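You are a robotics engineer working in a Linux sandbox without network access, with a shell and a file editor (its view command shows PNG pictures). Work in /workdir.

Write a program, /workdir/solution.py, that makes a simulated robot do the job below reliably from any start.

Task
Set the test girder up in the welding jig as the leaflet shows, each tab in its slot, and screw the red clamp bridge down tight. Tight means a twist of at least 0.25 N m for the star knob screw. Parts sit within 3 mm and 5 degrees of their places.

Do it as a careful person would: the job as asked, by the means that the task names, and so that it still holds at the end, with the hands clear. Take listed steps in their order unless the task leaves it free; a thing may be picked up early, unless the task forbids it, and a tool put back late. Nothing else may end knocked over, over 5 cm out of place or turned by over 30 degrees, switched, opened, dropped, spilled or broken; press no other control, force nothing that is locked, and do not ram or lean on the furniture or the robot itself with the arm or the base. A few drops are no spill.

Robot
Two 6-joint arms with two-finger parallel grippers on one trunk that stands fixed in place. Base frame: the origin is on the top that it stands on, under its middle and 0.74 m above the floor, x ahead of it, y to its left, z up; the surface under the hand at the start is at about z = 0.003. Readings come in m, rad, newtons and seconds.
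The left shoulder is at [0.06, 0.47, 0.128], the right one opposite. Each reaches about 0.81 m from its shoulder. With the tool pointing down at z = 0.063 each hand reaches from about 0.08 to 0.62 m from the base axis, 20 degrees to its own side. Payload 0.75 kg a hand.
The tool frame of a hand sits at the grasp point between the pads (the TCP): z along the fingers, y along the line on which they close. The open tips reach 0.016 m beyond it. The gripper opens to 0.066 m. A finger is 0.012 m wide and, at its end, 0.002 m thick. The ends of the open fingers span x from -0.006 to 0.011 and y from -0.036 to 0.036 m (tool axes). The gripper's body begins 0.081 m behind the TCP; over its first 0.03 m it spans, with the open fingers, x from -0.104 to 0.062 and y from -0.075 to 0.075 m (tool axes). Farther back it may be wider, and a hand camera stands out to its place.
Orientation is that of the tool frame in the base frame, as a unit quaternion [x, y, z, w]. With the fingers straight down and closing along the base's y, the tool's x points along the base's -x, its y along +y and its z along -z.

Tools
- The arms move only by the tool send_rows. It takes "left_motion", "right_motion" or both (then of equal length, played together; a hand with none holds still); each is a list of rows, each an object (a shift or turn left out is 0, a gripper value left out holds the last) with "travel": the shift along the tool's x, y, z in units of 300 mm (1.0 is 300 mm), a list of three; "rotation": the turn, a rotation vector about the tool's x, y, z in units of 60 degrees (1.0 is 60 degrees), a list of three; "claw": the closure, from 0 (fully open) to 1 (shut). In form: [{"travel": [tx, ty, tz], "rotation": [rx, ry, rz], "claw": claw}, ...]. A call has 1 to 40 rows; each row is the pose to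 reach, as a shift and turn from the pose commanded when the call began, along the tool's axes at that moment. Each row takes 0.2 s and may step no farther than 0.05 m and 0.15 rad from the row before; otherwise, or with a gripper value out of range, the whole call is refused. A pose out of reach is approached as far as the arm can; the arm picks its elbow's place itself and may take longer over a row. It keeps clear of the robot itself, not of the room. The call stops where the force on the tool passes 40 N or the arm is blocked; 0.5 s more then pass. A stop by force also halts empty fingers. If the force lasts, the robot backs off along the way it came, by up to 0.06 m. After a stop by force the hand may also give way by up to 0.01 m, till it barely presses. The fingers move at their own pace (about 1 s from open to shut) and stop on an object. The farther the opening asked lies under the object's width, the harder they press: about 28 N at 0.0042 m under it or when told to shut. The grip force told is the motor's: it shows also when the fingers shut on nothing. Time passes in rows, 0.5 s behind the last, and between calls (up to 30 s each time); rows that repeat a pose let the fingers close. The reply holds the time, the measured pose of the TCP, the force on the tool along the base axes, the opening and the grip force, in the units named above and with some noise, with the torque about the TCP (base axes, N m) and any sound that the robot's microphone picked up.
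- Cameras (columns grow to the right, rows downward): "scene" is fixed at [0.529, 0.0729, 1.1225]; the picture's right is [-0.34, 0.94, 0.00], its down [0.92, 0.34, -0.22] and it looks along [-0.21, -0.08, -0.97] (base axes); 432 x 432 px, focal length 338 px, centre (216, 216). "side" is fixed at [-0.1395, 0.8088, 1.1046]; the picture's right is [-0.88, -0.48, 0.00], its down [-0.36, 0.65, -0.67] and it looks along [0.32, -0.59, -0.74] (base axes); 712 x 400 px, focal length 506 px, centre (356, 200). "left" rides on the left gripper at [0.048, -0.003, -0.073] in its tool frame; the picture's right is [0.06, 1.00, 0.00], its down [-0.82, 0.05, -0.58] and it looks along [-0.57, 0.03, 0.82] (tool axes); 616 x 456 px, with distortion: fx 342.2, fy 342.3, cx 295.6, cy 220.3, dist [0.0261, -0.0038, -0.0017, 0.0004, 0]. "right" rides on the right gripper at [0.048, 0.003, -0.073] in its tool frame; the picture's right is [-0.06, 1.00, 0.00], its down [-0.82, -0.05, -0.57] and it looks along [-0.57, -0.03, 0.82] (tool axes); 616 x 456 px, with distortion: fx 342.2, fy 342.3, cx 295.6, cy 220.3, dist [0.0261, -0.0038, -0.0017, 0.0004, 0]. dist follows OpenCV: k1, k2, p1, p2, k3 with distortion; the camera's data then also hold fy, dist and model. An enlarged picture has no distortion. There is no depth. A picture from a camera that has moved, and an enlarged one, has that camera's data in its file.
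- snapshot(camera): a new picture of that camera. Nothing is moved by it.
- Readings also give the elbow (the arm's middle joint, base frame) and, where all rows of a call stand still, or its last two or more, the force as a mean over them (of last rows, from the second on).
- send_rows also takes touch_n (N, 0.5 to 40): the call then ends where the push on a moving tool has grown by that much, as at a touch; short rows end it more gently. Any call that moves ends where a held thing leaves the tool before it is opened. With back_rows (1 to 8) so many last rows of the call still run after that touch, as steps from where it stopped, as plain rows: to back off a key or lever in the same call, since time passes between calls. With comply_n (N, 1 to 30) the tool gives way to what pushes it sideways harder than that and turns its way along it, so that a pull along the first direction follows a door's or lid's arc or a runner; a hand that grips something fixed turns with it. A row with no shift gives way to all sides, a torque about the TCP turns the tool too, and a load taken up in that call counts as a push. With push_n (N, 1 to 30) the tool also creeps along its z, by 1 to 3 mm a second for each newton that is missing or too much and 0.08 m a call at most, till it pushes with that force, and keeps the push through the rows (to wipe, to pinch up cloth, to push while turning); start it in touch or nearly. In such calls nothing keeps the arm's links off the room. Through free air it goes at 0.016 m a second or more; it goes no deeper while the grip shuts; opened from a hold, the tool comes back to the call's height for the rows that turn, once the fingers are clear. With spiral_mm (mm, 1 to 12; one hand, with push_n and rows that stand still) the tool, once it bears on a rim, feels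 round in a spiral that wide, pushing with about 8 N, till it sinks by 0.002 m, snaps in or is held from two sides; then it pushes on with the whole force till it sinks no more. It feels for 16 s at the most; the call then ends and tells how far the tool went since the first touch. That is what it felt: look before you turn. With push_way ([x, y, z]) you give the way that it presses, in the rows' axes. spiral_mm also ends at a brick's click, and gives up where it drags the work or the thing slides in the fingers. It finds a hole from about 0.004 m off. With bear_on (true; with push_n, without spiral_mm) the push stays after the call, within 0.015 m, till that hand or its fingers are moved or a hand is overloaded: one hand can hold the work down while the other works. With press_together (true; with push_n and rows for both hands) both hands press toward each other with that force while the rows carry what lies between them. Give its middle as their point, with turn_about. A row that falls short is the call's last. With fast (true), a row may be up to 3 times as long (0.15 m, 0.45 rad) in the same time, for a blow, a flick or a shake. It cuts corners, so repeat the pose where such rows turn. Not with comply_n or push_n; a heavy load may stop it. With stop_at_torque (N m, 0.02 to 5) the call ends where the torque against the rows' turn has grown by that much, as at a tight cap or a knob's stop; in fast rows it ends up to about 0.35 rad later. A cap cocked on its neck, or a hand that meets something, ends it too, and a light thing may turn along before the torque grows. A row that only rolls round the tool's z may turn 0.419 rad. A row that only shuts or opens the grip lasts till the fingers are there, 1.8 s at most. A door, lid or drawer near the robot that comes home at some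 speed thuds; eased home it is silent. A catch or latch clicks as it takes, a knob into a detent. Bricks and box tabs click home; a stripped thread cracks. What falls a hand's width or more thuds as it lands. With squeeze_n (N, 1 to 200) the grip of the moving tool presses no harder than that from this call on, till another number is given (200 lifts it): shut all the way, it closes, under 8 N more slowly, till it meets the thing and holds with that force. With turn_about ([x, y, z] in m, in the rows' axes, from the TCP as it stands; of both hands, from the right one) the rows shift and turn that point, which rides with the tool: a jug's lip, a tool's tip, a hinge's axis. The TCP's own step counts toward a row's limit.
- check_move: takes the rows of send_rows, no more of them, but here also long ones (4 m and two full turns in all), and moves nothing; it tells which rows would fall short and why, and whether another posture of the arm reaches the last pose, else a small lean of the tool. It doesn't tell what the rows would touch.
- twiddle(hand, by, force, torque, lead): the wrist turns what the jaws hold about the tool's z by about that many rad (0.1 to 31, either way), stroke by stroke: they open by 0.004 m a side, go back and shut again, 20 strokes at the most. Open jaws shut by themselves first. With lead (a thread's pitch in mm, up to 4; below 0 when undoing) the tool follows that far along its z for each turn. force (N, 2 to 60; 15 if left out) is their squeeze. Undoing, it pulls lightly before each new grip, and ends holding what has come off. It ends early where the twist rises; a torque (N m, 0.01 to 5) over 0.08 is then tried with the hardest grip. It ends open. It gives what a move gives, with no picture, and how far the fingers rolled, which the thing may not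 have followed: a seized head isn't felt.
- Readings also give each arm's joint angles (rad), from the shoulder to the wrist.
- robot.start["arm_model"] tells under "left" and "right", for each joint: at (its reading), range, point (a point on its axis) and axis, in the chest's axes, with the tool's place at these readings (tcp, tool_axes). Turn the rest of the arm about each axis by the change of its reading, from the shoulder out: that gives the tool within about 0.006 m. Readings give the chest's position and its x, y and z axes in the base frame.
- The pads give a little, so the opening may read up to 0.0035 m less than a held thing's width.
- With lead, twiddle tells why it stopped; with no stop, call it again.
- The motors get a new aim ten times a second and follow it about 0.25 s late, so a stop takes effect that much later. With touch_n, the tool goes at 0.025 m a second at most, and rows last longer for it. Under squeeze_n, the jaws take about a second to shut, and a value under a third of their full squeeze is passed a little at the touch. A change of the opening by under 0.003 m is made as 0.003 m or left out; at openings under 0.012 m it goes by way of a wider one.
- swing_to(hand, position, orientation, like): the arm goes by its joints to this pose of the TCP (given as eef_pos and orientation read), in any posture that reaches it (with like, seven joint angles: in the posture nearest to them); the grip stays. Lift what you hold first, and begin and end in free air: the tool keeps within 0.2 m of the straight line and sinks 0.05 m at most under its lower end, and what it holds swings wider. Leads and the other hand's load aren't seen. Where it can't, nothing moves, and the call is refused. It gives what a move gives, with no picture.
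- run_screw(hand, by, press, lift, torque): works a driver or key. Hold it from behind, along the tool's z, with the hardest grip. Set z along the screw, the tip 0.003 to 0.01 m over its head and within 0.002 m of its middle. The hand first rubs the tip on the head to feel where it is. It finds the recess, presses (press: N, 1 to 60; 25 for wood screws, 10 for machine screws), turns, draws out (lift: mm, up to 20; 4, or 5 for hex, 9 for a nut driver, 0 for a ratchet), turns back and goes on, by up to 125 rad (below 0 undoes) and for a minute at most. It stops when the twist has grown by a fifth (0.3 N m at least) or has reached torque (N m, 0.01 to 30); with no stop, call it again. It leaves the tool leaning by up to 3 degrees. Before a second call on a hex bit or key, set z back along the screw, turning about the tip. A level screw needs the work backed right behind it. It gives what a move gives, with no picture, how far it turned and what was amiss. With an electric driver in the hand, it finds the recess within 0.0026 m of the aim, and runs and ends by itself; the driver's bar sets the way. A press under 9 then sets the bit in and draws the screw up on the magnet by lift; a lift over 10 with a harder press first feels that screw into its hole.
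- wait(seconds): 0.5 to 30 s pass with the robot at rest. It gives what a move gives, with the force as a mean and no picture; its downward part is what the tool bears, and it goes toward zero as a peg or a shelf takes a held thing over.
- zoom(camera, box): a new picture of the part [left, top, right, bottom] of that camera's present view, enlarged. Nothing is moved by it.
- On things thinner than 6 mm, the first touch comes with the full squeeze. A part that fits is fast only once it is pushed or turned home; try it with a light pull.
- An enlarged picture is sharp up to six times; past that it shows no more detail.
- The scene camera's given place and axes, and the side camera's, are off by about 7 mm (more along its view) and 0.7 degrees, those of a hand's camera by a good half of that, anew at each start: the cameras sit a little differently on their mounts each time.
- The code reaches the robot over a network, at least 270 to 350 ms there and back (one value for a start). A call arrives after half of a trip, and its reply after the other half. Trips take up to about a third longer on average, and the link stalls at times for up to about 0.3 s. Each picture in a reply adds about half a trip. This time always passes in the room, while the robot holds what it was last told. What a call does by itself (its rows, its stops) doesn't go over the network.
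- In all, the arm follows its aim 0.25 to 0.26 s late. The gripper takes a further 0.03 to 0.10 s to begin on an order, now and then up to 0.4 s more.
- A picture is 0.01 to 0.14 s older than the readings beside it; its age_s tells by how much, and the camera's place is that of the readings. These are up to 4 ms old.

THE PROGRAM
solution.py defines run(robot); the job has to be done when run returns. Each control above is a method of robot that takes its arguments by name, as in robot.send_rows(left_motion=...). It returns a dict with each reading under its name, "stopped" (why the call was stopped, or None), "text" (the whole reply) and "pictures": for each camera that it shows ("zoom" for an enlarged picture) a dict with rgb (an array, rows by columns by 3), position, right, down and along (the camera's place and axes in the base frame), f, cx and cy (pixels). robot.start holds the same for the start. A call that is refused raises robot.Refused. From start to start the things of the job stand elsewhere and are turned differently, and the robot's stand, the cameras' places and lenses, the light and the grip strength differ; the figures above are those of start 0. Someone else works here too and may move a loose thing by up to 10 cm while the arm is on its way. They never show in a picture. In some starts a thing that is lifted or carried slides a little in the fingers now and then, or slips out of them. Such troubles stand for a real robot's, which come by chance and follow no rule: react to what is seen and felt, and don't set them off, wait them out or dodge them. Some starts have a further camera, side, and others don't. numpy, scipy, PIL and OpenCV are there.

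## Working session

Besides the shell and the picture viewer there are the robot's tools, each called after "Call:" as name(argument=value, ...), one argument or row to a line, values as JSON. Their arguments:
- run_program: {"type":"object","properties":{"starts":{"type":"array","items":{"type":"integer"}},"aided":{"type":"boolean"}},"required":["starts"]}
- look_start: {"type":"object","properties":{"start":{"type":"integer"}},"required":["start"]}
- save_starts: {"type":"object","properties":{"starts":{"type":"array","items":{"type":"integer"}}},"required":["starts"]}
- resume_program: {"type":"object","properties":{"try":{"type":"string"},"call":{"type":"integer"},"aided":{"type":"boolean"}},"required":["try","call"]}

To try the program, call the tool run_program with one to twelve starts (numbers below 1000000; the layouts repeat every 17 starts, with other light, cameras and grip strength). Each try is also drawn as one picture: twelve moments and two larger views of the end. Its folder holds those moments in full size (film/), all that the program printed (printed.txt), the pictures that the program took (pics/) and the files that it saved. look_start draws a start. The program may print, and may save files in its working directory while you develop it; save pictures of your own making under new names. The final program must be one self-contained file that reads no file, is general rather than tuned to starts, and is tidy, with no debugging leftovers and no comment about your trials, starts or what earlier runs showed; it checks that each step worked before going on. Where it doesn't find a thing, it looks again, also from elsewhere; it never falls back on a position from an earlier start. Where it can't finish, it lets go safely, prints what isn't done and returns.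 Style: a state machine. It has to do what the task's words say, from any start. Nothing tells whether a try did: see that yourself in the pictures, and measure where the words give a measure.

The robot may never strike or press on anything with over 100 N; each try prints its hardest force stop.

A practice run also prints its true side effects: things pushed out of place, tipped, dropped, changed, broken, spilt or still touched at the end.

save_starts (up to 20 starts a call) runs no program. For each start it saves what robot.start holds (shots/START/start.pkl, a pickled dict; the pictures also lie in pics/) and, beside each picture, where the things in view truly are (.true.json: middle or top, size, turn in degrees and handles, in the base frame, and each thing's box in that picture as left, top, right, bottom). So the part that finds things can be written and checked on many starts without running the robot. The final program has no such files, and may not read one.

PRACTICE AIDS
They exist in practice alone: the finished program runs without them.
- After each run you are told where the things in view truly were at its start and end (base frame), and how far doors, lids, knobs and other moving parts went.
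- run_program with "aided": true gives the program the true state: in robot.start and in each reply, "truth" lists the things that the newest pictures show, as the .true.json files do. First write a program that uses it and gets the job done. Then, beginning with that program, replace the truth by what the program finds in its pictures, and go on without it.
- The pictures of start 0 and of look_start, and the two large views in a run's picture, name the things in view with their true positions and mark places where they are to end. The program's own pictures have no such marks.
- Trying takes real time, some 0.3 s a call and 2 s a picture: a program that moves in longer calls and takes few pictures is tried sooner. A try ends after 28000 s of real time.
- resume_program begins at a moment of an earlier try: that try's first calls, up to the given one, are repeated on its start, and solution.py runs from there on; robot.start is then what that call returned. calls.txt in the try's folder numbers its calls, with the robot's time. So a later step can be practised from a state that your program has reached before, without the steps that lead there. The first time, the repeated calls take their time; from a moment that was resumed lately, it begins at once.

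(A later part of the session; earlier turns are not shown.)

View /tmp/s.png

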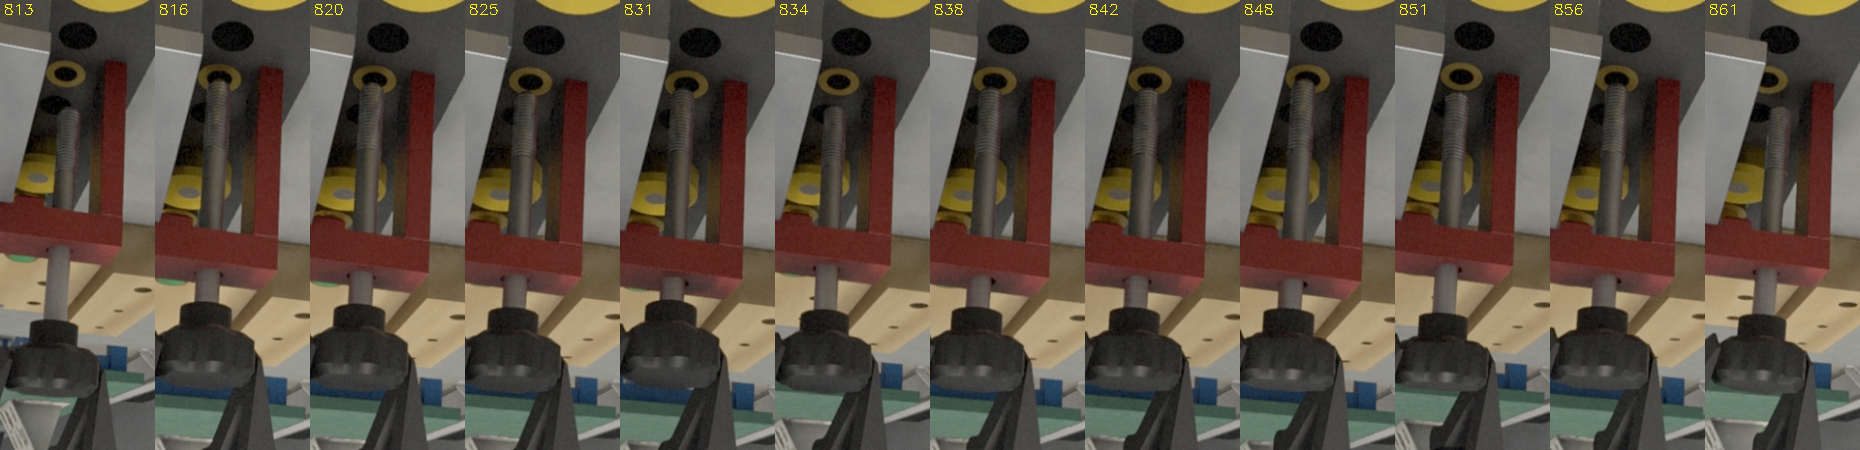

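```bash
cd /workdir && cat src/e_arm.py
```

```text
from d_vision import *  # dev

# ---------------------------------------------------------------- one arm

OPEN = 66 * MM
STAGE = 6.5 * MM
PINCH = np.array([4, 0, 12]) * MM
WAIST_INWARD, WAIST_OUTWARD = 1.345, 1.13
# Standard deviations of what is unknown: joint offsets, sag, the base's shift and tilt, the camera's mount.
FAULTS = np.r_[np.array([3, 3, 3, 3, 3, 6, 0.2, 0.2, 0.4, 0.4]) * DEG, np.array([20, 20, 4]) * MM, 0.6 * DEG,
               0.6 * DEG, np.full(3, 1 * MM), np.full(3, 0.3 * DEG)]
# How far the command leads a joint that comes to rest going down, and going up; what each N m on the shoulder adds.
FRICTION = np.array([(-2.3, -12, -12, -2, -5.5, -2), (2.5, 10, 2, 3, 2, 2.3)]) * 1e-3
DROOP = np.array([(0, -4.6, 0, 0, 0, 0), (0, -2.3, 0, 0, 0, 0)]) * 1e-3


def fit_fingers(looks, eye, size):
    """The mean support for the fingers in some views, and the camera's pose in the tool's frame from a guess at it."""
    cov, supports = spread((3, 3, 7), 0.3, eye[:3, :3]) * size ** 2, []
    for view, fingers in looks:
        view.pose, view.blind = eye, []
        fit = align([view], fingers, [], view.eye, cov)
        eye, cov = fit.unmoved(eye), fit.cov + spread(0.2, 0.03)
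        supports.append(fit.support)
    return np.mean(supports), eye


class Arm:
    """Moves one arm, and learns where its camera and fingers truly are for given joint readings."""

    def __init__(self, robot, hand):
        self.robot, self.hand = robot, hand
        self.chain = Chain(robot.start["arm_model"][hand], np.array(robot.start["chest position"]))
        self.side = np.sign(self.chain.shoulder[1])
        self.footing = self.chain.shoulder * (1, 1, 0)
        self.foot = Body(ARM_BASE, pose(self.footing))
        self.limits = self.chain.range.copy()
        self.limits[0] = sorted((-self.side * WAIST_INWARD, self.side * WAIST_OUTWARD))
        self.limits[4, 0] = 0.12
        self.limits[2, 0] = self.chain.crook + 0.15
        self.sightings = []
        self.load = self.hold = self.first_hold = self.bearings = None
        self.read(robot.start)
        self.command, self.friction, self.heading, self.unsure = self.q, FRICTION.copy(), np.ones(6, int), 0.0
        self.lens = View(robot.start["pictures"][hand])
        self.mount = inv(read_pose(robot.start, hand)) @ self.lens.given
        self.eye = self.mount
        self.believe(np.zeros(len(FAULTS)), np.diag(FAULTS ** 2))
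        outward = rot(Z * self.side * 62 * DEG)
        self.rest = self.chain.inverse(pose(self.foot.place + outward @ (0.3, 0, 0.25), outward @ rot(Y * math.pi)))

    def read(self, reply):
        self.reading = list(reply[self.hand + "_joint angles"])
        q = self.chain.inverse(read_pose(reply, self.hand), self.chain.joints(self.reading))
        self.q = self.chain.joints(self.reading) if q is None else q
        self.width = reply[self.hand + "_gripper_width"]
        self.twist = -read_pose(reply, self.hand)[:3, 2] @ reply[self.hand + "_torque"]
        if self.load:
            self.load.pose = self.tool() @ self.hold

    # -- the learnt model

    def believe(self, faults, cov):
        self.faults, self.cov, self.bearings = faults, cov, None
        self.base = nudged(np.eye(4), np.r_[faults[10:15], 0], self.chain.shoulder)
        self.bracket = nudged(self.eye, faults[15:])
        self.foot.pose = pose(self.footing + faults[10:13] * (1, 1, 0))

    def weights(self, q):
        """The rough torque of gravity on the four middle joints."""
        upper, fore = self.chain.upper * math.sin(q[1] + self.chain.crook), self.chain.fore * math.sin(q[1] + q[2])
        c, s, roll, pitch = math.cos(q[1] + q[2]), math.sin(q[1] + q[2]), q[3], q[4]
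        hand = 0.81 * (c * math.cos(roll) * math.sin(pitch) + s * math.cos(pitch))
        return np.array([20 * upper + 12.5 * fore + hand, 12.5 * fore + hand,
                         -0.81 * s * math.sin(roll) * math.sin(pitch),
                         0.81 * (c * math.sin(pitch) + s * math.cos(roll) * math.cos(pitch))])

    def offsets(self, q):
        return self.faults[:6] + np.r_[0, self.faults[6:10] * self.weights(q), 0]

    def camera(self, q):
        return self.base @ self.chain.forward(q + self.offsets(q)) @ self.bracket

    def tool(self, q=None):
        return self.camera(self.q if q is None else q) @ inv(self.eye)

    def slopes(self, q):
        """How the camera's pose changes with each of the faults."""
        flange, points, axes = self.chain.frames(q + self.offsets(q))
        flange, points, axes = self.base @ flange, apply(self.base, points), axes @ self.base[:3, :3].T
        eye = apply(flange, self.bracket[:3, 3])
        joints = np.vstack([np.cross(axes, eye - points).T, axes.T])
        tilts = np.vstack([np.cross([X, Y], eye - self.chain.shoulder).T, np.eye(3)[:, :2]])
        return np.hstack([joints, joints[:, 1:5] * self.weights(q), np.eye(6)[:, :3], tilts,
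                          np.kron(np.eye(2), flange[:3, :3])])

    def doubt(self, q):
        """The covariance of the camera's pose."""
        slopes = self.slopes(q)
        return slopes @ self.cov @ slopes.T + (spread(1.5, 0.4) if self.load else spread(0.6, 0.15))

    def trim(self, view):
        """Make the model agree, hereabouts, with a view whose pose has been found from a fixture."""
        self.base = view.pose @ inv(self.camera(view.q)) @ self.base
        view.blind[:2] = self.fingers(self.tool(view.q), self.width)
        if self.load:
            self.load.pose = self.tool(view.q) @ self.hold

    def untrim(self):
        self.believe(self.faults, self.cov)

    def learn(self, view, cov):
        """Take in a view whose pose has been found from a fixture."""
        self.untrim()
        self.sightings.append((view.q, view.pose, np.linalg.inv(cov + spread(0.25, 0.06))))
        for _ in range(3 if len(self.sightings) < 6 else 1):
            firmness, pull = np.diag(FAULTS ** -2), -self.faults / FAULTS ** 2
            for q, seen, weight in self.sightings:
                slopes, miss = self.slopes(q), gap(self.camera(q), seen)
                weight = weight / max(1.0, miss @ weight @ miss / 40) if len(self.sightings) > 5 else weight
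                firmness = firmness + slopes.T @ weight @ slopes
                pull = pull + slopes.T @ weight @ miss
            cov = np.linalg.inv(firmness)
            self.believe(self.faults + cov @ pull, cov)

    def learn_fingers(self):
        """Find from their outline where the fingers lie before the camera; returns whether that worked."""
        looks = []
        for width in (12 * MM, 36 * MM, OPEN):
            self.spread_fingers(width)
            looks.append((self.look(), self.fingers(np.eye(4), self.width)))
        support, eye = max((fit_fingers(looks[first:] + looks[:first], self.mount, size)
                            for first in range(3) for size in (1, 2)), key=lambda entry: entry[0])
        if support > 0.72:
            self.eye = eye
            self.untrim()
        return support > 0.72

    def solve(self, tool, margin=0.06, exact=True):
        """The joint readings that bring the true tool to a pose, or None."""
        q = self.chain.inverse(inv(self.base) @ tool @ self.eye @ inv(self.bracket))
        if q is None:
            return None
        q = q - (self.offsets(q - self.faults[:6]) if exact else self.faults[:6])
        q[5] = wrap(q[5])
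        return q if self.margin(q) >= margin else None

    def margin(self, q):
        return float(min((q - self.limits[:, 0]).min(), (self.limits[:, 1] - q).min()))

    def joints_for(self, tool):
        q = self.solve(tool, 0.0)
        if q is None:
            raise Trouble(f"a pose is out of the {self.hand} arm's reach")
        return q

    # -- its bodies

    @staticmethod
    def fingers(tool, width):
        return [Body(shape, tool @ pose(Y * side * width / 2)) for side, shape in FINGERS.items()]

    def links(self, q):
        """The tool's pose, and the palm, the forearm and the upper arm."""
        flange, points, axes = self.chain.frames(q + self.offsets(q))
        tool = self.base @ flange @ self.bracket @ inv(self.eye)
        limbs = [Body(shape, self.base @ pose(points[i], axes_from(axes[1], points[i + 1] - points[i])))
                 for shape, i in ((FOREARM, 2), (UPPER_ARM, 1))]
        return tool, [Body(PALM, tool)] + limbs

    def bodies(self, q=None, width=None):
        tool, links = self.links(self.q if q is None else q)
        return self.fingers(tool, self.width if width is None else width) + links

    def guarded(self, q, width):
        """Whether the robot, going by its readings, would find the hand too near to the arm's foot."""
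        tool = self.chain.forward(q)
        if norm(tool[:3, 3] - self.footing) > 0.3:
            return False
        hand = self.fingers(tool, width) + [Body(PALM, tool)]
        points = np.vstack([apply(body.pose, body.shape.cloud) for body in hand])
        return (np.linalg.norm((points - self.footing)[points[:, 2] < GUARD_HEIGHT, :2], axis=1) < GUARD_RADIUS).any()

    # -- its camera

    def look(self, target=None, size=0.1):
        """A view of the hand's camera; with a target, enlarged to about that size round it."""
        self.lens.pose = self.camera(self.q)
        frame = np.array([self.lens.width, self.lens.height])
        share = 1 if target is None else max(0.2, size * self.lens.focal[1] / norm(target - self.lens.eye) / frame[1])
        if share > 0.85:
            picture = self.robot.snapshot(camera=self.hand)["pictures"][self.hand]
        else:
            corner = np.clip(self.lens.project(target) - frame * share / 2, 0, frame * (1 - share))
            box = [int(v) for v in np.r_[corner, corner + frame * share]]
            picture = self.robot.zoom(camera=self.hand, box=box)["pictures"]["zoom"]
        view = View(picture)
        q = self.chain.inverse(view.given @ inv(self.mount), self.q)
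        view.q = self.q if q is None else q
        view.pose, view.cov = self.camera(view.q), self.doubt(view.q)
        view.blind = self.fingers(view.pose @ inv(self.eye), self.width)
        return view

    # -- its moves

    def send(self, commands, claw=None, **options):
        """Play rows that lead through commanded joint angles; returns why they were cut short, if they were."""
        reply = None
        for first in range(0, len(commands), 40):
            back = inv(self.chain.forward(self.command))
            steps = [back @ self.chain.forward(q) for q in commands[first:first + 40]]
            rows = [{"travel": (step[:3, 3] / 0.3).tolist(), "rotation": (rotvec(step[:3, :3]) / (60 * DEG)).tolist(),
                     **({} if claw is None else {"claw": claw})} for step in steps]
            reply = self.robot.send_rows(**{self.hand + "_motion": rows}, **options)
            self.command = commands[first + len(rows) - 1]
            self.read(reply)
            cut = reply["stopped"] or ("out of reach" in reply["text"] and "out of reach")
            if cut or "push_n" in options:
                self.sync()
                return cut or None
        return None

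    def leads(self, q):
        """How far the command has to lead each joint, going down and going up."""
        return self.friction + DROOP * self.weights(q)[0]

    def aim(self, q):
        return q + self.leads(q)[self.heading, range(6)]

    def sync(self):
        """Give the robot a whole command for where the arm is; rows only tell it changes."""
        self.command = self.q + self.leads(self.q).mean(0)
        at = self.chain.forward(self.command)
        with contextlib.suppress(self.robot.Refused):
            self.read(self.robot.swing_to(hand=self.hand, position=at[:3, 3].tolist(), like=self.reading,
                                          orientation=Rotation.from_matrix(at[:3, :3]).as_quat().tolist()))

    def relax(self):
        """Stop pressing on whatever the tool touches."""
        self.send([self.q + self.leads(self.q).mean(0)] * 2)

    def play(self, commands):
        cut = self.send(commands + commands[-1:])
        if cut:
            raise Trouble(f"the {self.hand} arm stopped: {cut}")

    def follow(self, waypoints, stride=0.04, last_stride=None):
        """Go through joint waypoints, with each command ahead of its joint by that joint's friction."""
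        before, commands = self.heading.copy(), [self.command]
        here, turned, last = self.q, self.q, np.zeros(6)
        for q in waypoints:
            heading = np.where(np.abs(q - here) > 7e-4, q > here, self.heading).astype(int)
            turned = np.where(heading != self.heading, here, turned)
            self.heading = heading
            if last.any() and unit(last) @ unit(q - here) < 0.8:
                commands.append(commands[-1])
            for share in (0.15, 1):
                commands += self.between(commands[-1], self.aim(here + (q - here) * share),
                                         last_stride if last_stride and q is waypoints[-1] else stride)
            self.unsure += 1.5 * norm(q - here)
            here, last = q, q - here
        self.play(commands[1:])
        self.learn_friction(before, (self.q - turned) * (2 * self.heading - 1) > 1e-3)

    def learn_friction(self, before, moved):
        ahead, behind = (self.heading, range(6)), (1 - self.heading, range(6))
        self.unsure /= self.unsure + 1
        surprise = self.command - self.aim(self.q)
        surprise *= np.maximum(self.unsure, 1 - 5e-3 / np.maximum(np.abs(surprise), 1e-6)) * np.where(moved, 1, 0.7)
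        self.friction[ahead] += surprise
        self.friction[behind] += surprise * np.where(self.heading == before, 0.7, 0.3)
        self.friction += (FRICTION - self.friction) * 0.08
        band = np.maximum(self.friction[1] - self.friction[0], 0.5 * np.ptp(FRICTION, axis=0))
        self.friction[behind] = self.friction[ahead] + band * (1 - 2 * self.heading)

    def between(self, a, b, stride):
        count = 1
        while True:
            steps = [a + (b - a) * k / count for k in range(count + 1)]
            poses = [self.chain.forward(q) for q in steps]
            worst = max(max(norm(g[:3]) / stride, norm(g[3:]) / 0.13) for g in map(gap, poses, poses[1:]))
            if worst <= 1:
                return steps[1:]
            count = max(count + 1, int(count * worst))

    def line(self, *tools):
        """Joint waypoints along straight lines from where the tool is through the given poses."""
        out, here = [], self.tool()
        for tool in tools:
            step = gap(here, tool)
            count = int(max(norm(step[:3]) / 0.03, norm(step[3:]) / 0.15)) + 1
            out += [self.joints_for(blend(here, tool, k / count)) for k in range(1, count + 1)]
            here = tool
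        if np.abs(np.diff([self.q] + out, axis=0)).max() > 1.2:
            raise Trouble(f"the {self.hand} wrist would have to turn over")
        return out

    def miss(self, tool, way, points):
        """How far points that ride with the tool are from where that pose would have them: across a way, and along."""
        miss = apply(self.tool(), points) - apply(tool, points)
        return np.linalg.norm(np.cross(miss, way), axis=1).max(), float((miss @ way).mean())

    def reach(self, tool, within, stride=0.012):
        """Go straight to a pose, and on toward it while the tool stays short."""
        for _ in range(3):
            self.follow(self.line(tool), stride)
            if norm(self.tool()[:3, 3] - tool[:3, 3]) < within:
                break

    def poise(self, tool, way, points, within, back=10 * MM):
        """Come to a pose exactly: slowly, and with every joint last moving as it will on the way ahead."""
        q = self.joints_for(tool)
        behind = shifted(tool, -way * back)
        lean = self.joints_for(behind) - q
        lean = np.sign(lean + 1e-4) * np.maximum(np.abs(lean), np.array([3, 7, 5, 3, 4, 3]) * 1e-3)
        for _ in range(3):
            self.follow(self.line(behind)[:-1] + [q + lean, q + 0.75 * lean, q], 0.008, max(1.1 * MM, within))
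            across, along = self.miss(tool, way, points)
            if across < within and abs(along) < 2.5 * MM:
                break

    def advance(self, tool, way, beyond, firmness=1.0):
        """Go on to a pose and a little beyond, in stages so short that a blocked tool presses only lightly.

        Returns how far the tool stays short of the pose.
        """
        short = (tool[:3, 3] - self.tool()[:3, 3]) @ way
        while True:
            q = self.joints_for(shifted(tool, -way * max(short - firmness * STAGE, -beyond)))
            self.play(self.between(self.command, self.aim(q), 1.6 * MM))
            before, short = short, (tool[:3, 3] - self.tool()[:3, 3]) @ way
            if before - firmness * STAGE <= -beyond or before - short < 0.25 * STAGE or short < 0.5 * MM - beyond:
                return short

    def spread_fingers(self, width):
        self.send([self.command], claw=float(np.clip(1 - width / OPEN, 0, 1)))

    def take(self, part, hold):
        """Note that the fingers hold a part, whose pose in the tool's frame is `hold`; or none."""
        self.load, self.hold, self.first_hold, self.bearings = part, hold, hold, None
        self.unsure += 3

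    def press(self, force, **options):
        """Push what is held straight down."""
        return self.send([self.command] * 3, push_n=force, push_way=(-self.tool()[2, :3]).tolist(), **options)

    def roll(self, to, pace=0.4, **options):
        """Turn the last joint alone to an angle; returns why that was cut short, if it was."""
        start = self.command
        count = int(abs(to - start[5]) / pace) + 1
        commands = [np.r_[start[:5], roll] for roll in [*np.linspace(start[5], to, count + 1)[1:], to]]
        batch = min(40, int(3 / pace))
        for first in range(0, count + 1, batch):
            cut = self.send(commands[first:first + batch], **options)
            if cut:
                return cut
        return None

    def slides(self, odds):
        """Guesses at the held part's pose: as it was, slid and turned between the pads, pushed up, or as first taken.

        The pads keep it square to them, so what it seems to be askew is halved each time.
        """
        tool, part = self.tool(), self.load
        pinch, first = apply(tool, PINCH), part.kind.twin_near(part.pose @ inv(self.hold) @ self.first_hold, part.pose)
        slid = gap(pose(pinch), part.pose @ inv(first) @ pose(pinch)).reshape(2, 3) @ tool[:3, :3]
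        at = nudged(first, (slid * [(1, 0.5, 1), (0.5, 1, 0.5)] @ tool[:3, :3].T).ravel(), pinch)

        def play(scale):
            slide = spread((3 * scale, 0.3, 3 * scale), np.array([0.3, 5, 0.3]) * scale + (0.6, 0, 0.6), tool[:3, :3])
            return part.spinless(repivot(slide, pinch, part.spot)) + part.loose(0.3, 0.3)

        guesses = [(at, play(0.25), 0), (at, play(1.2), odds), (shifted(at, Z * 7 * MM), play(1.2), odds + 2),
                   (at, play(3), odds + 5)]
        return guesses + [(first, play(0.4), 2)] * (norm(gap(first, at) * (1, 1, 1, 0.04, 0.04, 0.04)) > 2.5 * MM)

    def swings(self):
        """Guesses at the held part's pose if it has swung far round between the pads."""
        tool, (at, cov, _) = self.tool(), self.slides(0)[3]
        return [(nudged(at, np.r_[0, 0, 0, tool[:3, 1] * turn * DEG], apply(tool, PINCH)), cov, 0)
                for turn in (-30, 30, -60, 60, -90, 90)]
```

```bash
cd /workdir && cat src/f_world.py
```

```text
from e_arm import *  # dev

# ---------------------------------------------------------------- what is known of the table

NEEDED = {DISC: 6, STUD: 1, BOTTOM_FLANGE: 1, WEB: 1, STIFFENER: 4, END_PLATE: 2, TOP_FLANGE: 1, BRIDGE: 1, SCREW: 2}
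TABLE, TABLE_RADIUS, TABLE_SIDE = np.array([0.3, 0.0, 0.0]), 0.85, 0.62
UPRIGHT_PLATES = (WEB, STIFFENER, END_PLATE)
LIKELY_JOINTLY, LIKELY, SURE = 0.33, 0.4, 0.56
SCREW_STANDS = 103
# A screw that is stuck through one of the jig's wide holes leans with its tip on the table.
SCREW_LEANS = np.array([at(*hole, -7, tipped(Z, turn) @ tipped(Y, 24.5)) @ at(z=72.5)
                        for hole in JIG_HOLES for turn in range(0, 360, 4)])


class Part(Body):
    """A part with the covariance of its pose; `seat` is its place in the jig once it sits there.

    It is `doubtful` as long as it has only been made out poorly, or in an odd pose.
    """

    def __init__(self, kind, at, cov):
        super().__init__(kind.shape, at, kind.name)
        self.kind, self.cov, self.seat, self.failures, self.doubtful = kind, cov, None, [], False

    @property
    def spot(self):
        return apply(self.pose, self.kind.spot)

    def twin_near(self, at):
        return self.kind.twin_near(self.pose, at)

    def spinless(self, cov):
        """A covariance without the turn that leaves a round part as it is, but for that of its lobes."""
        axis = np.r_[0, 0, 0, self.pose[:3, 2]] * self.kind.round
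        keep = np.eye(6) - np.outer(axis, axis)
        return keep @ cov @ keep + np.outer(axis, axis) * (self.kind.spin / 2) ** 2

    def loose(self, shift, turn):
        return self.spinless(spread(shift, turn))

    def near(self, cov, odds=0):
        """A guess at its pose: a pose, a covariance about the spot and the logarithm of the odds against it."""
        return self.pose, cov, odds

    def wobble(self, at, lean=0.0):
        """The covariance, about the spot, of the play that the part has in its seat."""
        lean = lean or (0.8 if self.kind in UPRIGHT_PLATES else 0.1)
        play = spread((0.6, 0.6, 0.15), (lean, lean / 3, 0.4), at[:3, :3])
        return self.spinless(repivot(play, at[:3, 3], apply(at, self.kind.spot)))

    def stands(self, at):
        """Guesses at how it stands in a seat: squarely, or, for a plate, tipped to either side."""
        tips = [at @ pose(turn=tipped(X, lean)) for lean in (-10, 10) if self.kind in UPRIGHT_PLATES]
        return [(at, self.wobble(at), 0)] + [(tip, self.wobble(tip, 2.5), 6) for tip in tips]

    @property
    def propped(self):
        """Whether it lies as it could not on a level top or in a socket."""
        tilts = [0] + [angle(rest[:3, 2], Z) for rest, _ in self.kind.rests]
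        return np.abs(np.subtract(tilts, angle(self.pose[:3, 2], Z))).min() > 12 * DEG

    @property
    def leans(self):
        return bool(self.seat) and angle(self.pose[:3, 2], Z) > 1 * DEG


class Gate:
    """A shift from a seat at which a part is lined up to within `play`; a seated part may `guide` it."""

    def __init__(self, shift, play, guide=None):
        self.shift, self.play, self.guide = np.array(shift, float) * MM, play * MM, guide


class Seat:
    """A place for a part on a body, or on the table, with the gates on the way in.

    A part that stands higher than `proud` over it has not gone in.
    """

    def __init__(self, kind, on, local, gates=(), cost=0.0, proud=2.3):
        self.kind, self.on, self.local, self.gates, self.cost, self.proud = kind, on, local, gates, cost, proud * MM

    @property
    def pose(self):
        return self.local if self.on is None else self.on.pose @ self.local


OVER_HOLE, OVER_SLOT = Gate((0, 0, 25), 0.8), Gate((0, 0, 10), 0.6, BOTTOM_FLANGE)


def leaflet_steps(jig):
    """The seats of each step of the leaflet."""
    return [[Seat(DISC, jig, at(*hole), [OVER_HOLE]) for hole in DISC_HOLES],
            [Seat(STUD, jig, at(*STUD_HOLE), [OVER_HOLE])],
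            [Seat(BOTTOM_FLANGE, jig, at(), [Gate((0, 0, 20), 1.2)])],
            [Seat(WEB, jig, at(z=6, turn=ALONG), [OVER_SLOT])],
            [Seat(STIFFENER, jig, at(x, y, 6), [Gate((x, 0, 14), 4), Gate((x / 4, 0, 11), 1.5, BOTTOM_FLANGE),
                                                Gate((x / 40, 0, 10), 0.6, BOTTOM_FLANGE)])
             for x, y, *_ in STIFFENER_SLOTS],
            [Seat(END_PLATE, jig, at(x, y, 6), [Gate((0, y / 18, 24), 2.5), OVER_SLOT]) for x, y, *_ in END_SLOTS],
            [Seat(TOP_FLANGE, jig, at(z=66), [Gate((0, 0, 10), 0.6, WEB)])],
            [Seat(BRIDGE, jig, at(), [Gate((0, 0, 11), 0.7, TOP_FLANGE)])],
            [Seat(SCREW, jig, at(x, y, 94), [Gate((0, 0, 93), 0.8, BRIDGE), Gate((0, 0, 6), 0.6)], proud=0.9)
             for x, y in INSERTS]]


def slid_to(level, at):
    """A level pose, shifted and turned in its plane to come nearest to another one."""
    return nudged(level, gap(level, at) * (1, 1, 0, 0, 0, 1))


def along_ray(eye, point, size):
    ray = np.r_[unit(point - eye) * size * MM, 0, 0, 0]
    return np.outer(ray, ray)


def levelled(at, eye, middle, height):
    """A fixture's pose slid along the line of sight through its middle to the height, and set level."""
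    point = apply(at, middle)
    point = eye + (point - eye) * (height + middle[2] - eye[2]) / (point[2] - eye[2])
    return yawed(point, math.atan2(at[1, 0], at[0, 0])) @ pose(-middle)


class World:
    """The fixtures and the parts. The jig fixes the frame: it is taken to stand level where it was first seen."""

    def __init__(self, feet):
        self.pole = Body(POLE, np.eye(4))
        self.stand = [self.pole] + feet
        self.jig = self.rack = self.block = self.leaflet = None
        self.parts, self.steps = [], []

    @property
    def fixtures(self):
        return [body for body in (self.jig, self.rack, self.block) if body]

    def bodies(self, *without):
        known = self.fixtures + [self.leaflet] * bool(self.leaflet) + self.stand + self.parts
        return [body for body in known if body not in without]

    def missing(self, kind):
        return NEEDED[kind] - sum(part.kind is kind for part in self.parts)

    def find_jig(self, view):
        pairs = ring_pairs(view)
        if pairs:
            model, seen = (p[:, :2] @ (1, 1j) for p in (pairs[0], view.on_level(pairs[1], JIG_TOP)))
            turn = np.angle(np.vdot(model - model.mean(), seen - seen.mean()))
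            place = seen.mean() - np.exp(1j * turn) * model.mean()
            self.jig = Body(JIG, yawed((place.real, place.imag, JIG_TOP), turn), "jig")
            self.steps = leaflet_steps(self.jig)

    def anchor(self, view, fixture):
        """Correct a view's pose and covariance by a fixture and what sits in it; returns whether that worked."""
        bodies = [fixture] + [p for p in self.parts if p.seat and p.kind is not SCREW and fixture is self.jig]
        doubt = view.doubt_at(fixture.middle)
        fit = align([view], bodies, self.bodies(*bodies), fixture.middle, doubt)
        if fit.amount < 12 or fit.support < 0.3:
            return False
        view.pose = fit.unmoved(view.pose)
        known = 0.75 * np.linalg.inv(doubt) + 0.25 * np.linalg.inv(fit.cov)
        view.cov = repivot(np.linalg.inv(known), fit.pivot, view.eye)
        return True

    def track(self, views, part, *guesses, slack=(), least=0.38):
        """Fit a part to views from the likeliest of some guesses.

        Returns the fit; False where the views do not bear the part out, and None where they show too little of it.
        """
        others = self.bodies(part)
        taken = [explained(view, others) for view in views]
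        guesses = [(at @ spin, cov, odds + 2 * bool(spin[0, 1]))
                   for at, cov, odds in guesses for spin in part.kind.spins]
        fits = [(align(views, [Body(part.shape, at)], others, apply(at, part.kind.spot), cov, taken, slack), at, odds)
                for at, cov, odds in guesses]
        if fits[0][0].extent < 12:
            return None
        fit, at, _ = max(fits, key=lambda entry: entry[0].merit - entry[2])
        if fit.support < least:
            return False
        part.pose, part.cov = fit.moved(at), fit.cov + part.loose(0.15, 0.3)
        if len(views) == 1:
            part.cov += along_ray(views[0].eye, part.spot, 8 * norm(part.spot - views[0].eye))
        return fit

    def check_seated(self, views, *kinds):
        """Measure how the seated parts of some kinds lie within their play, and whether a plate has tipped.

        The views' poses are corrected by them.
        """
        for part in [part for kind in kinds for part in self.seated(kind)]:
            square = blend(part.seat.pose, slid_to(part.seat.pose, part.pose), 0.8)
            guesses = [part.near(part.wobble(part.pose, 2.5))] * part.leans + part.stands(square)
            fit = self.track(views, part, *guesses, slack=[view.slack(part.spot) for view in views])
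            if fit and angle(part.pose[:3, 2], Z) < 4 * DEG:
                part.pose = slid_to(square, part.pose)
                for view, slip, doubt in zip(views, fit.slips, fit.doubts):
                    view.pose = nudged(view.pose, -slip, fit.pivot)
                    view.cov = repivot(doubt, fit.pivot, view.eye)

    def find_fixtures(self, view):
        self.block = self.block or self.find_fixture(view, BLOCK, "block", (-110, -40, 26), WOOD, 0.25)
        self.leaflet = self.leaflet or self.find_fixture(view, LEAFLET, "leaflet", (9, -90, 16), BLACK, 0.3, 1.0)
        if not self.rack:
            self.rack = self.find_fixture(view, RACK, "rack", (50, 100, 10), WOOD, 0.15)
            self.parts += [Part(kind, self.rack.pose @ place, None) for kind, place in RACK_PLACES if self.rack]

    def find_missing(self, view, centre=TABLE, radius=TABLE_RADIUS):
        for kind in (BRIDGE, STUD, DISC, SCREW, BOTTOM_FLANGE, TOP_FLANGE, WEB, END_PLATE, STIFFENER):
            if self.missing(kind) and (self.rack or kind.shape.paint != PLAIN):
                self.parts += self.find([view], kind, centre, radius)

    def find_fixture(self, view, shape, name, spot, paint, least, swing=math.pi):
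        spot, others = np.array(spot) * MM, self.bodies()
        rests, best = [(yawed((0, 0, 0), -swing) @ pose(-spot * (1, 1, 0)), 2 * swing)], (least, None)
        for guess in hunt(view, shape, spot, rests, TABLE, TABLE_RADIUS, others, paint, most=6):
            body = Body(shape, guess)
            cov = spread((4, 4, 1), (0.5, 0.5, 2)) + along_ray(view.eye, body.middle, 6)
            fit = align([view], [body], others, body.middle, cov)
            body = Body(shape, levelled(fit.moved(guess), view.eye, spot, 0), name)
            if fit.support > best[0] and fit.amount > 25 and room([body], self.fixtures, 0) > -5 * MM:
                best = (fit.support, body)
        return best[1]

    def sockets(self, kind):
        """The poses of a part that stands in a hole, a stand or a seat."""
        jig = [self.jig.pose @ at(*hole) for hole in JIG_HOLES]
        block = [[self.block.pose @ at(*hole) for hole in holes] if self.block else []
                 for holes in (BLOCK_HOLES, SCREW_HOLES)]
        if kind in (DISC, STUD):
            return jig + block[0]
        seats = [seat.pose for seat in self.open_seats() if seat.kind is kind]
        if kind is SCREW:
            return seats + [hole @ at(z=SCREW_STANDS - hole[2, 3] / MM) for hole in block[1] + jig]
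        return seats + [self.rack.pose @ place for owner, place in RACK_PLACES if owner is kind and self.rack]

    def berths(self, part, toward, least=20 * MM):
        """Free places where a part can wait on its way toward a point, the cheapest first."""
        kind, seats = part.kind, []
        if kind in (DISC, STUD):
            seats += [Seat(kind, self.jig, at(*hole), [OVER_HOLE]) for hole in JIG_HOLES]
            seats += [Seat(kind, self.block, at(*hole), [OVER_HOLE]) for hole in BLOCK_HOLES if self.block]
        elif kind is SCREW and self.block:
            seats += [Seat(kind, self.block, at(x, y, SCREW_STANDS), [Gate((0, 0, 44), 0.8)])
                      for x, y, _ in SCREW_HOLES]
        elif kind is BRIDGE and self.block:
            seats += [Seat(kind, self.block, at(x, y, z, ALONG), cost=1.5) for x, z in ((-5, 46), (-170, 26))
                      for y in (-60, -90)]
        elif kind in (BOTTOM_FLANGE, TOP_FLANGE):
            seats += [Seat(kind, self.rack, place @ at(y=y)) for owner, place in RACK_PLACES for y in (-25, 0, 25)
                      if owner is kind]
        elif self.rack:
            seats += [Seat(kind, self.rack, place, [Gate((0, 0, 20), 0.6)])
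                      for owner, place in RACK_PLACES if owner is kind]
        others = [other for other in self.parts if other is not part]
        seats = [seat for seat in seats
                 if all(Body(kind.shape, seat.pose).distance(o, 5 * MM) > 4 * MM for o in others)]
        rng, obstacles, spots = np.random.default_rng(len(part.failures)), self.bodies(part), []
        rests = [rest for rest, _ in kind.rests if kind is BRIDGE or len(kind.rests) == 1 or rest[2, 2] < 0.9]
        for _ in range(600):
            place = (rng.uniform(0.1, 0.5), rng.uniform(-0.42, 0.42) * rng.choice((0.3, 1)), 0)
            spot = yawed(place, rng.uniform(0, 2 * math.pi)) @ rests[max(0, rng.integers(-2, len(rests)))]
            if len(spots) < 60 and room([Body(kind.shape, shifted(spot, Z * 20 * MM))], obstacles, 19 * MM) > 18 * MM \
                    and all(Body(kind.shape, spot).distance(o, 19 * MM) > 18 * MM for o in obstacles):
                spots.append(Seat(kind, None, spot, cost=1.5 if spot[2, 2] > -0.9 else 6))
        for seat in seats + spots:
            seat.cost += norm(seat.pose[:3, 3] - toward) + norm(seat.pose[:3, 3] - part.place)
        return sorted((seat for seat in seats + spots if norm(seat.pose[:3, 3] - part.place) >= least),
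                      key=lambda seat: seat.cost)

    def open_seats(self):
        """The empty seats of the leaflet's first step that is not done."""
        taken = [part.seat for part in self.parts]
        return next(filter(None, ([seat for seat in step if seat not in taken] for step in self.steps)), [])

    def seated(self, kind):
        return [part for part in self.parts if part.seat and part.kind is kind]

    def guided(self, seat, guide):
        """A seat's pose, moved as far as the seated part of the guiding kind is off its own seat."""
        for part in self.seated(guide):
            return slid_to(seat.pose, slid_to(part.seat.pose, part.pose) @ inv(part.seat.pose) @ seat.pose)
        return seat.pose

    def suspect(self, seat, part):
        """Cast doubt on the loose things near a seat of the jig into which a part does not go."""
        for other in self.parts:
            if seat.on is self.jig and other is not part and not other.seat:
                other.doubtful = other.distance(Body(part.shape, seat.pose), 0.05) < 0.05

    def claim(self, part):
        """Count a part as seated if it sits in an open seat; a plate may be tipped there."""
        for seat in self.open_seats():
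            if seat.kind is part.kind and not part.seat:
                home = self.guided(seat, seat.gates[-1].guide)
                at = part.twin_near(home)
                step = gap(np.eye(4), inv(home) @ at)
                tipped_over = part.kind in UPRIGHT_PLATES and 4 * DEG < abs(step[3]) < 16 * DEG
                if norm(step[:2]) < 2.3 * MM and abs(step[2]) < 2.3 * MM and norm(step[3 + tipped_over:]) < 4.2 * DEG:
                    part.seat, part.pose = seat, at if tipped_over else slid_to(home, at)
        return bool(part.seat)

    def settle(self, part, eye):
        """Slide a part along the line of sight until it lies on whatever is under it."""
        ray = (eye - part.spot) / (eye[2] - part.spot[2])
        part.pose = shifted(part.pose, -ray * part.bottom)
        for _ in range(40):
            if room([part], self.fixtures, 0) > -3.5 * MM:
                break
            part.pose = shifted(part.pose, ray * 2 * MM)

    def guesses(self, view, kind, centre, radius, most):
        """Poses that a part may have by one view, each with whether it would stand in a hole."""
        others, levels = self.bodies(), (0, 0.028) if view.near else (0,)
        lying = hunt(view, kind.shape, kind.spot, kind.rests, centre, radius, others, levels=levels, most=9 + 3 * most)
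        leaning = hunt(view, kind.shape, kind.spot, kind.propped, centre, radius, others, levels=levels[-1:], most=8)
        guesses = [(guess, False) for guess in lying + leaning if abs(guess[1, 3] - self.jig.place[1]) < TABLE_SIDE]
        for socket in self.sockets(kind):
            colours = view.colours(view.project(apply(socket, kind.shape.filling)))
            if norm((socket[:3, 3] - centre)[:2]) < radius and view.shows(kind.shape.paint, colours).mean() > 0.35:
                guesses += [(socket @ spin, True) for spin in kind.spins]
        return guesses

    def stuck(self, part, eye):
        """The poses in which a screw leans in one of the jig's holes and shows its knob where this one does."""
        poses = self.jig.pose @ SCREW_LEANS
        misses = np.linalg.norm(np.cross(poses[:, :3] @ np.r_[SCREW.spot, 1] - eye, unit(part.spot - eye)), axis=1)
        return [SCREW.twin_near(poses[i], part.pose) for i in np.argsort(misses)[:6] if misses[i] < 4 * MM]

    def find(self, views, kind, centre=TABLE, radius=TABLE_RADIUS, most=None):
        """Parts of a kind that some views show near a place and that are not known yet, the surest first."""
        others, most, several = self.bodies(), most or self.missing(kind), len(views) > 1
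        taken, scored = [explained(view, others) for view in views], []

        def lay(part, seen, shift, turn, depth=0):
            part.cov = part.loose(shift, turn) + along_ray(seen[0].eye, part.spot, depth)
            fit = align(seen, [part], others, part.spot, part.cov)
            part.pose = fit.moved(part.pose)
            return fit

        by_edges = several and kind.shape.paint == PLAIN
        for guess in slabs(views, taken, kind.shape, centre, radius) if by_edges else ():
            part = Part(kind, guess, None)
            lay(part, views, 1.5, 3)
            scored.append((credit(views, part, others, taken), part))
        for view in () if any(merit > SURE for merit, _ in scored) else views:
            for guess, standing in self.guesses(view, kind, centre, radius, most):
                part = Part(kind, guess, None)
                play = (2, 4 if kind is SCREW else 1) if standing else (3, (5, 5, 7), 10)
                fit = lay(part, [view], *play)
                if several and fit.support > 0.3:
                    lay(part, sorted(views, key=lambda each: each is not view), *(play if standing else (1, 6, 12)))
                usual = standing or (kind.shape.paint != PLAIN and np.allclose(guess[2, :3], kind.rests[0][0][2, :3]))
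                merit = credit(views, part, others, taken) * (1 + 0.1 * usual - 0.02 * fit.strain * (not several))
                part.doubtful = not several and (merit < SURE or not usual)
                if not standing and not view.near:
                    self.settle(part, view.eye)
                scored.append((merit, part))
        scored.sort(key=lambda entry: -entry[0])
        for (_, part), turn in itertools.product(scored[:4 * several], [np.eye(4), *kind.lookalikes]):
            part = Part(kind, part.pose @ turn, None)
            lay(part, views, 2, 4)
            scored.append((credit(views, part, others, taken), part))
        for _, seen in scored[:3 * (kind is SCREW)]:
            for guess in self.stuck(seen, views[0].eye):
                part = Part(kind, guess, None)
                lay(part, views, 1.5, 1)
                scored.append((1.15 * credit(views, part, others, taken), part))
                part.doubtful = not several
        found = []
        for merit, part in sorted(scored, key=lambda entry: -entry[0]):
            if merit < (LIKELY_JOINTLY if several and not by_edges else LIKELY) or len(found) == most:
                break
            sight = unit(part.spot - views[0].eye)
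            if all((several or norm(np.cross(sight, other.spot - views[0].eye)) > 16 * MM)
                   and part.distance(other, 0) > -5 * MM and norm(part.spot - other.spot) > 5 * MM
                   for other in found + self.parts):
                part.merit = merit  # dev
                found.append(part)
        return found

    def refind(self, views, part, *radii):
        """Look for a known part anew, farther and farther round where it was; returns whether it is found."""
        self.parts.remove(part)
        found = next(filter(None, (self.find(views, part.kind, part.spot, radius, 1) for radius in radii)), None)
        self.parts.append(part)
        if found:
            part.pose, part.cov = found[0].pose, found[0].cov
            self.follow(views, part, part.near(part.cov))
        return bool(found)

    def review(self, view, part):
        """Find a part again in a near view, and correct its neighbours; returns whether it is there."""
        resting = spread((2, 2, 0.7), (1.5, 1.5, 3))
        for other in self.parts:
            if other is not part and not other.seat and other.distance(part, 0.08) < 0.08:
                self.follow([view], other, other.near(resting if other.shape.paint == PLAIN else other.loose(2, 3)))
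        if part.shape.paint == PLAIN:
            return self.follow([view], part, part.near(resting), part.near(part.loose(3, 4), 5))
        return self.refind([view], part, 0.03, 0.15)

    def follow(self, views, part, *guesses, **options):
        """Track a loose part; where it lies on the bare table, that tells how far off it is."""
        seen = self.track(views, part, *guesses, **options)
        if seen and abs(part.bottom) < 7 * MM and all(part.distance(body, 3 * MM) == 3 * MM for body in self.fixtures):
            self.settle(part, views[0].eye)
        return seen
```

```bash
cd /workdir && cat src/h_crew.py; grep -nE -A14 "^(SCREW|BRIDGE|KNOB|INSERTS)" src/c_models.py | head -120
```

```text
from g_plan import *  # dev

# ---------------------------------------------------------------- both arms in the room

CEILING = Body(boxes(((-300, 900), (-900, 900), (0, 130)), grain=400), np.eye(4))
PATCH = Shape(PLAIN, 10)
PATCH.box((-55, 55), (-55, 55), (20, 40))
PATCH.done(60)


class Crew:
    """Gets the arms about and looks at things."""

    def __init__(self, robot):
        self.robot = robot
        self.arms = [Arm(robot, hand) for hand in HANDS]
        self.world = World([arm.foot for arm in self.arms])
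        self.scene, self.last_seen = None, {}

    def other(self, arm):
        return self.arms[arm is self.arms[0]]

    def obstacles(self, arm):
        return self.world.bodies(arm.load) + self.other(arm).bodies()

    def travel(self, arm, q):
        """Bring an arm to joint readings; the other one goes to rest if it is in the way."""
        if np.abs(arm.q - q).max() < 0.02:
            return
        other = self.other(arm)
        keep = (25 if min(len(a.sightings) for a in self.arms) > 3 else 55) * MM
        path = route(arm, q, self.obstacles(arm), keep)
        if not path and not other.load and q is not arm.rest:
            self.travel(other, other.rest)
        path = path or route(arm, q, self.obstacles(arm), keep) or route(arm, q, self.obstacles(arm), keep / 2)
        if not path:
            raise Trouble(f"there is no free way for the {arm.hand} arm")
        arm.untrim()
        arm.follow(path, 0.03 if arm.load else 0.04)

    def make_way(self, arm, joints):
        """Send the other arm to rest if it is empty and near any of these postures."""
        other = self.other(arm)
        there = [body for q in joints for body in arm.bodies(q)]
        if not other.load and clearance(other, other.q, there, 45 * MM) < 45 * MM:
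            self.travel(other, other.rest)

    def scene_view(self):
        """A sharp view of the whole table from the fixed camera, with the arms out of the way."""
        for arm in self.arms:
            self.travel(arm, arm.rest)
        whole = self.robot.snapshot(camera="scene")["pictures"]["scene"]
        view, tiles = View(whole), []
        half = min(view.width, view.height) // 6
        for x, y in itertools.product((0.1, 0.45), (-0.55, -0.2, 0.15, 0.5)):
            centre = np.clip(view.project(np.array([x, y, 0.0])), half, (view.width - half, view.height - half))
            box = [int(v) for v in np.r_[centre - half, centre + half]]
            tiles.append(self.robot.zoom(camera="scene", box=box)["pictures"]["zoom"])
        self.scene = self.from_afar(mosaic(whole, tiles, 3))
        return self.scene

    def from_afar(self, view):
        view.cov = spread((7, 7, 12), 0.7, view.pose[:3, :3])
        view.blind = [body for arm in self.arms for body in arm.bodies()]
        return view

    def overviews(self):
        """Views of the whole table, from one camera after another."""
        yield self.scene_view()
        yield self.scene_view()
        if "side" in self.robot.start["pictures"]:
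            yield self.from_afar(View(self.robot.snapshot(camera="side")["pictures"]["side"]))
        for arm in self.arms:
            q = arm.solve(pose((0.3, arm.side * 0.2, 0.38), rot(Y * 150 * DEG)))
            if q is not None:
                self.travel(arm, q)
                yield arm.look()

    def sight(self, arm, target, size=None):
        """A hand's view, with its pose and the arm's model corrected by the fixture nearest to the target.

        An empty hand that has not moved since it took its bearings from the jig keeps them.
        """
        view = arm.look(target if size else None, size)
        view.blind += self.other(arm).bodies()
        if arm.bearings and np.abs(arm.bearings[0] - view.q).max() < 4e-4:
            view.cov = arm.bearings[1]
            return view
        world, below = self.world, [np.r_[target[:2], 5 * MM]]
        fixtures = sorted(world.fixtures, key=lambda body: body.shape.distance(apply(inv(body.pose), below), 1))
        if np.trace(view.cov[:3, :3]) > (8 * MM) ** 2:
            fixtures = fixtures[:1]
            self.place_by_rings(view)
        for fixture in fixtures:
            if world.anchor(view, fixture):
                if not arm.load:
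                    arm.learn(view, view.cov + spread(0.8, 0.2) * (fixture is not world.jig))
                if not arm.load and fixture is world.jig:
                    arm.bearings = view.q, view.cov
                break
        arm.trim(view)
        return view

    def place_by_rings(self, view):
        jig = self.world.jig
        pairs = ring_pairs(view, jig.pose)
        if pairs:
            fit = fit_points(view, apply(jig.pose, pairs[0]), pairs[1], view.eye, view.cov)
            view.pose, view.cov = fit.unmoved(view.pose), 4 * fit.cov + spread(1, 0.3)

    def look_at(self, arm, subject, merit, distances, elevations, obstacles=(), stay=True):
        """Bring a hand's camera to the best place from which it sees the subject; returns whether there is one."""
        options = outlooks(arm, subject.middle, distances, elevations) + [arm.q] * stay
        q = vantage(arm, options, merit, subject, self.obstacles(arm) + list(obstacles), 35 * MM)
        if q is not None:
            self.travel(arm, q)
            if arm.width < OPEN - 4 * MM:
                arm.spread_fingers(OPEN)
        return q is not None

    def nearest_arms(self, point):
        return sorted(self.arms, key=lambda arm: norm(point - arm.chain.shoulder))

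    def surround(self, point):
        """Views of a place from three sides."""
        place, views = Body(PATCH, pose(point * (1, 1, 0))), []

        def merit(q):
            way = arm.camera(q)[:3, 3] - place.middle
            apart = min([angle(way, view.eye - place.middle) for view in views] + [1.0])
            return (apart > 0.4) * apart ** 3 * math.exp(-0.4 * norm((q - arm.q) * LEVERS) - 0.3 * abs(q[3]))

        for arm in np.repeat(self.nearest_arms(point), 3):
            if len(views) < 3 and self.look_at(arm, place, merit, (0.27, 0.33), (40, 55), stay=False):
                views.append(self.sight(arm, place.middle, 0.25))
        return views

    def examine(self, part, pick=None):
        """Find a part again from near by, if possible near the stance that picks it; returns whether it is there."""
        arms = [pick.arm, self.other(pick.arm)] if pick else self.nearest_arms(part.spot)
        faces, seen = unit(1 / part.shape.half), False

        def merit(q):
            broadside = min(1.0, np.abs(unit(arm.camera(q)[:3, 3] - part.spot) @ part.pose[:3, :3]) @ faces / 0.5)
            effort = 0.7 * norm((q - near) * LEVERS) + 0.3 * abs(q[5] - near[5]) + 0.5 * abs(q[3])
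            return broadside ** 2 * math.exp(-effort)

        for arm in () if part.doubtful and part.shape.paint == PLAIN else arms:
            near = pick.q if pick and arm is pick.arm else arm.q
            if self.look_at(arm, part, merit, (0.24, 0.3), (40, 55, 70)):
                seen = self.world.review(self.sight(arm, part.spot), part)
                break
        if not seen or (part.propped and part.shape.paint != PLAIN):
            seen = self.world.refind(self.surround(part.spot), part, 0.13) or seen
        if not seen:
            self.forget(part)
        part.doubtful = False
        return part in self.world.parts

    def forget(self, part):
        self.world.parts.remove(part)
        if not part.doubtful:
            self.last_seen[part.kind] = part.spot

    def settle_doubts(self):
        for part in [part for part in self.world.parts if part.doubtful]:
            self.examine(part)

    def seek(self, kind):
        """Look for a missing part round the place where one of its kind was last, and then all over the table."""
        spot = self.last_seen.get(kind)
        if spot is not None and self.world.missing(kind):
            self.world.parts += self.world.find(self.surround(spot), kind, spot, 0.13, 1)
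        self.sweep([kind], spot)

    def watch(self, arm, subject, postures):
        """Bring the other hand's camera to where it sees the subject from the side on which the fingers close."""
        observer, closing = self.other(arm), arm.tool(postures[0])[:3, 1]
        own = unit(subject.middle - arm.camera(postures[0])[:3, 3])
        toe = apply(subject.pose, subject.toes).mean(0, keepdims=True)
        hiders = [part for part in self.world.parts if part.seat and arm.load.kind is SCREW]

        def merit(q):
            eye = observer.camera(q)[:3, 3]
            ray = subject.middle - eye
            aspect = 0.3 * norm(np.cross(own, unit(ray))) ** 2 + (closing @ unit(ray)) ** 2
            effort = 0.25 * norm((q - observer.q) * LEVERS) + 0.1 * abs(q[3]) + 0.15 * (q is not observer.q)
            hidden = any(part.hides(eye, toe, 3 * MM)[0] for part in hiders)
            return aspect / max(norm(ray), 0.26) * math.exp(-effort - 2 * hidden)

        self.look_at(observer, subject, merit, (0.26, 0.33, 0.42), (25, 38, 52),
                     [body for q in postures for body in arm.bodies(q)])

    def sweep(self, kinds, hint):
        """Search the table with the hands' cameras until no part of these kinds is missing, the likely places first."""
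        world = self.world
        across = world.jig.place[1] + np.arange(-0.55, 0.56, 0.05)
        cells = np.array(list(itertools.product(np.arange(0, 0.71, 0.05), across, [35 * MM])))
        weight = 1.0 + 4 * ~self.scene.sees(cells, world.bodies())
        for fixture in world.fixtures:
            weight += 3 * fixture.hides(self.scene.eye, cells * (1, 1, 0))
        for body in world.stand + [world.leaflet] * bool(world.leaflet):
            weight *= ~body.hides(body.middle + Z, cells * (1, 1, 0.3))
        if world.block:
            weight *= 1 + 4 * (np.linalg.norm(cells - world.block.middle, axis=1) < 0.4)
        if hint is not None:
            weight *= 1 + 50 * np.exp(-np.linalg.norm((cells - hint)[:, :2], axis=1) / 0.08)
        apart = np.linalg.norm(cells[:, None] - cells, axis=2)
        while weight.any() and any(map(world.missing, kinds)):
            cell = (np.exp(-(apart / 0.09) ** 2) @ weight * (weight > 0)).argmax()
            for arm in self.nearest_arms(cells[cell]):
                if self.look_at(arm, Body(DISC.shape, pose(cells[cell])),
                                lambda q: math.exp(-0.5 * norm((q - arm.q) * LEVERS) - 0.5 * abs(q[3])),
                                (0.3, 0.36), (50, 70), stay=False):
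                    view = self.sight(arm, cells[cell])
                    world.find_missing(view, cells[cell], 0.22)
                    weight[view.sees(cells, world.bodies()) & (apart[cell] < 0.17)] = 0
                    self.settle_doubts()
                    break
            weight[apart[cell] < 0.06] = 0

    def calibrate(self, arm):
        """Learn an arm's faults from views of the jig, each taken where its camera's pose is least known."""
        for roll in (0, 1.2, -1.2):
            self.travel(arm, np.r_[arm.rest[:5], roll])
            if arm.learn_fingers():
                break
        else:
            raise Trouble(f"the {arm.hand} camera does not make out its fingers")
        jig, views = self.world.jig, []
        options = outlooks(arm, jig.place, (0.27, 0.36), (45, 65, 85), (0, 60, 120, 180, 240, 300))
        options = [q for q in options if room(arm.bodies(q)[:3], [CEILING], 30 * MM) >= 30 * MM]
        noise = np.linalg.inv(spread(1, 0.3))

        def merit(q):
            if not arm.sightings:
                return math.exp(-abs(q[3]) - 0.2 * abs(q[5])) * arm.camera(q)[2, 3]
            return np.linalg.slogdet(np.eye(6) + arm.doubt(q) @ noise)[1] * math.exp(-0.1 * norm((q - arm.q) * LEVERS))

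        for _ in range(12):
            q = vantage(arm, options, merit, jig, self.obstacles(arm), 60 * MM)
            if q is None or len(arm.sightings) >= 6:
                break
            options = [option for option in options if np.abs(option - q).max() > 0.25]
            self.travel(arm, q)
            known = len(arm.sightings)
            view = self.sight(arm, jig.place)
            views += [view] * (len(arm.sightings) > known)
        if len(views) < 4:
            raise Trouble(f"the {arm.hand} camera does not make out the jig")
        return views
8:INSERTS = [(50, 0), (-50, 0)]
9-JIG_HOLES = [(x, y) for x in (-50, 0, 50) for y in range(-125, 126, 50)]
10-BLOCK_HOLES = [(x, y, 26) for x in (-152, -77) for y in (-0.5, -75.5, -150.5)] + [(0, 0, 46)]
11:SCREW_HOLES = [(0, -76, 46), (0, -151, 46)]
12-RACK_ROW = np.arange(-112.5, 113, 45)
13-
14-
15-def at(x=0, y=0, z=0, turn=None):
16-    """A pose from a place in millimetres."""
17-    return pose(np.array([x, y, z], float) * MM, turn)
18-
19-
20-def jig_shape():
21-    s = Shape()
22-    s.box((-85, 85), (-160, 160), (-30, 0), weight=0)
23-    s.box((-30, 30), (-178, 178), (-30, -20), weight=0)
24-    s.slot(0, 0, 0, 170, 320)
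25-    for hole in JIG_HOLES:
--
316:KNOB = Grip(at(z=28, turn=axes_from(Y, -Z)), 38 * MM, 0)
317-ALONG = tipped(Z, 90)
318-RACK_PLACES = ([(BOTTOM_FLANGE, at(0, 0, 20)), (TOP_FLANGE, at(89.5, 0, 20)), (WEB, at(159, 0, 10, ALONG))]
319-               + [(END_PLATE if y < -50 else STIFFENER, at(226, y, 10)) for y in RACK_ROW])
```

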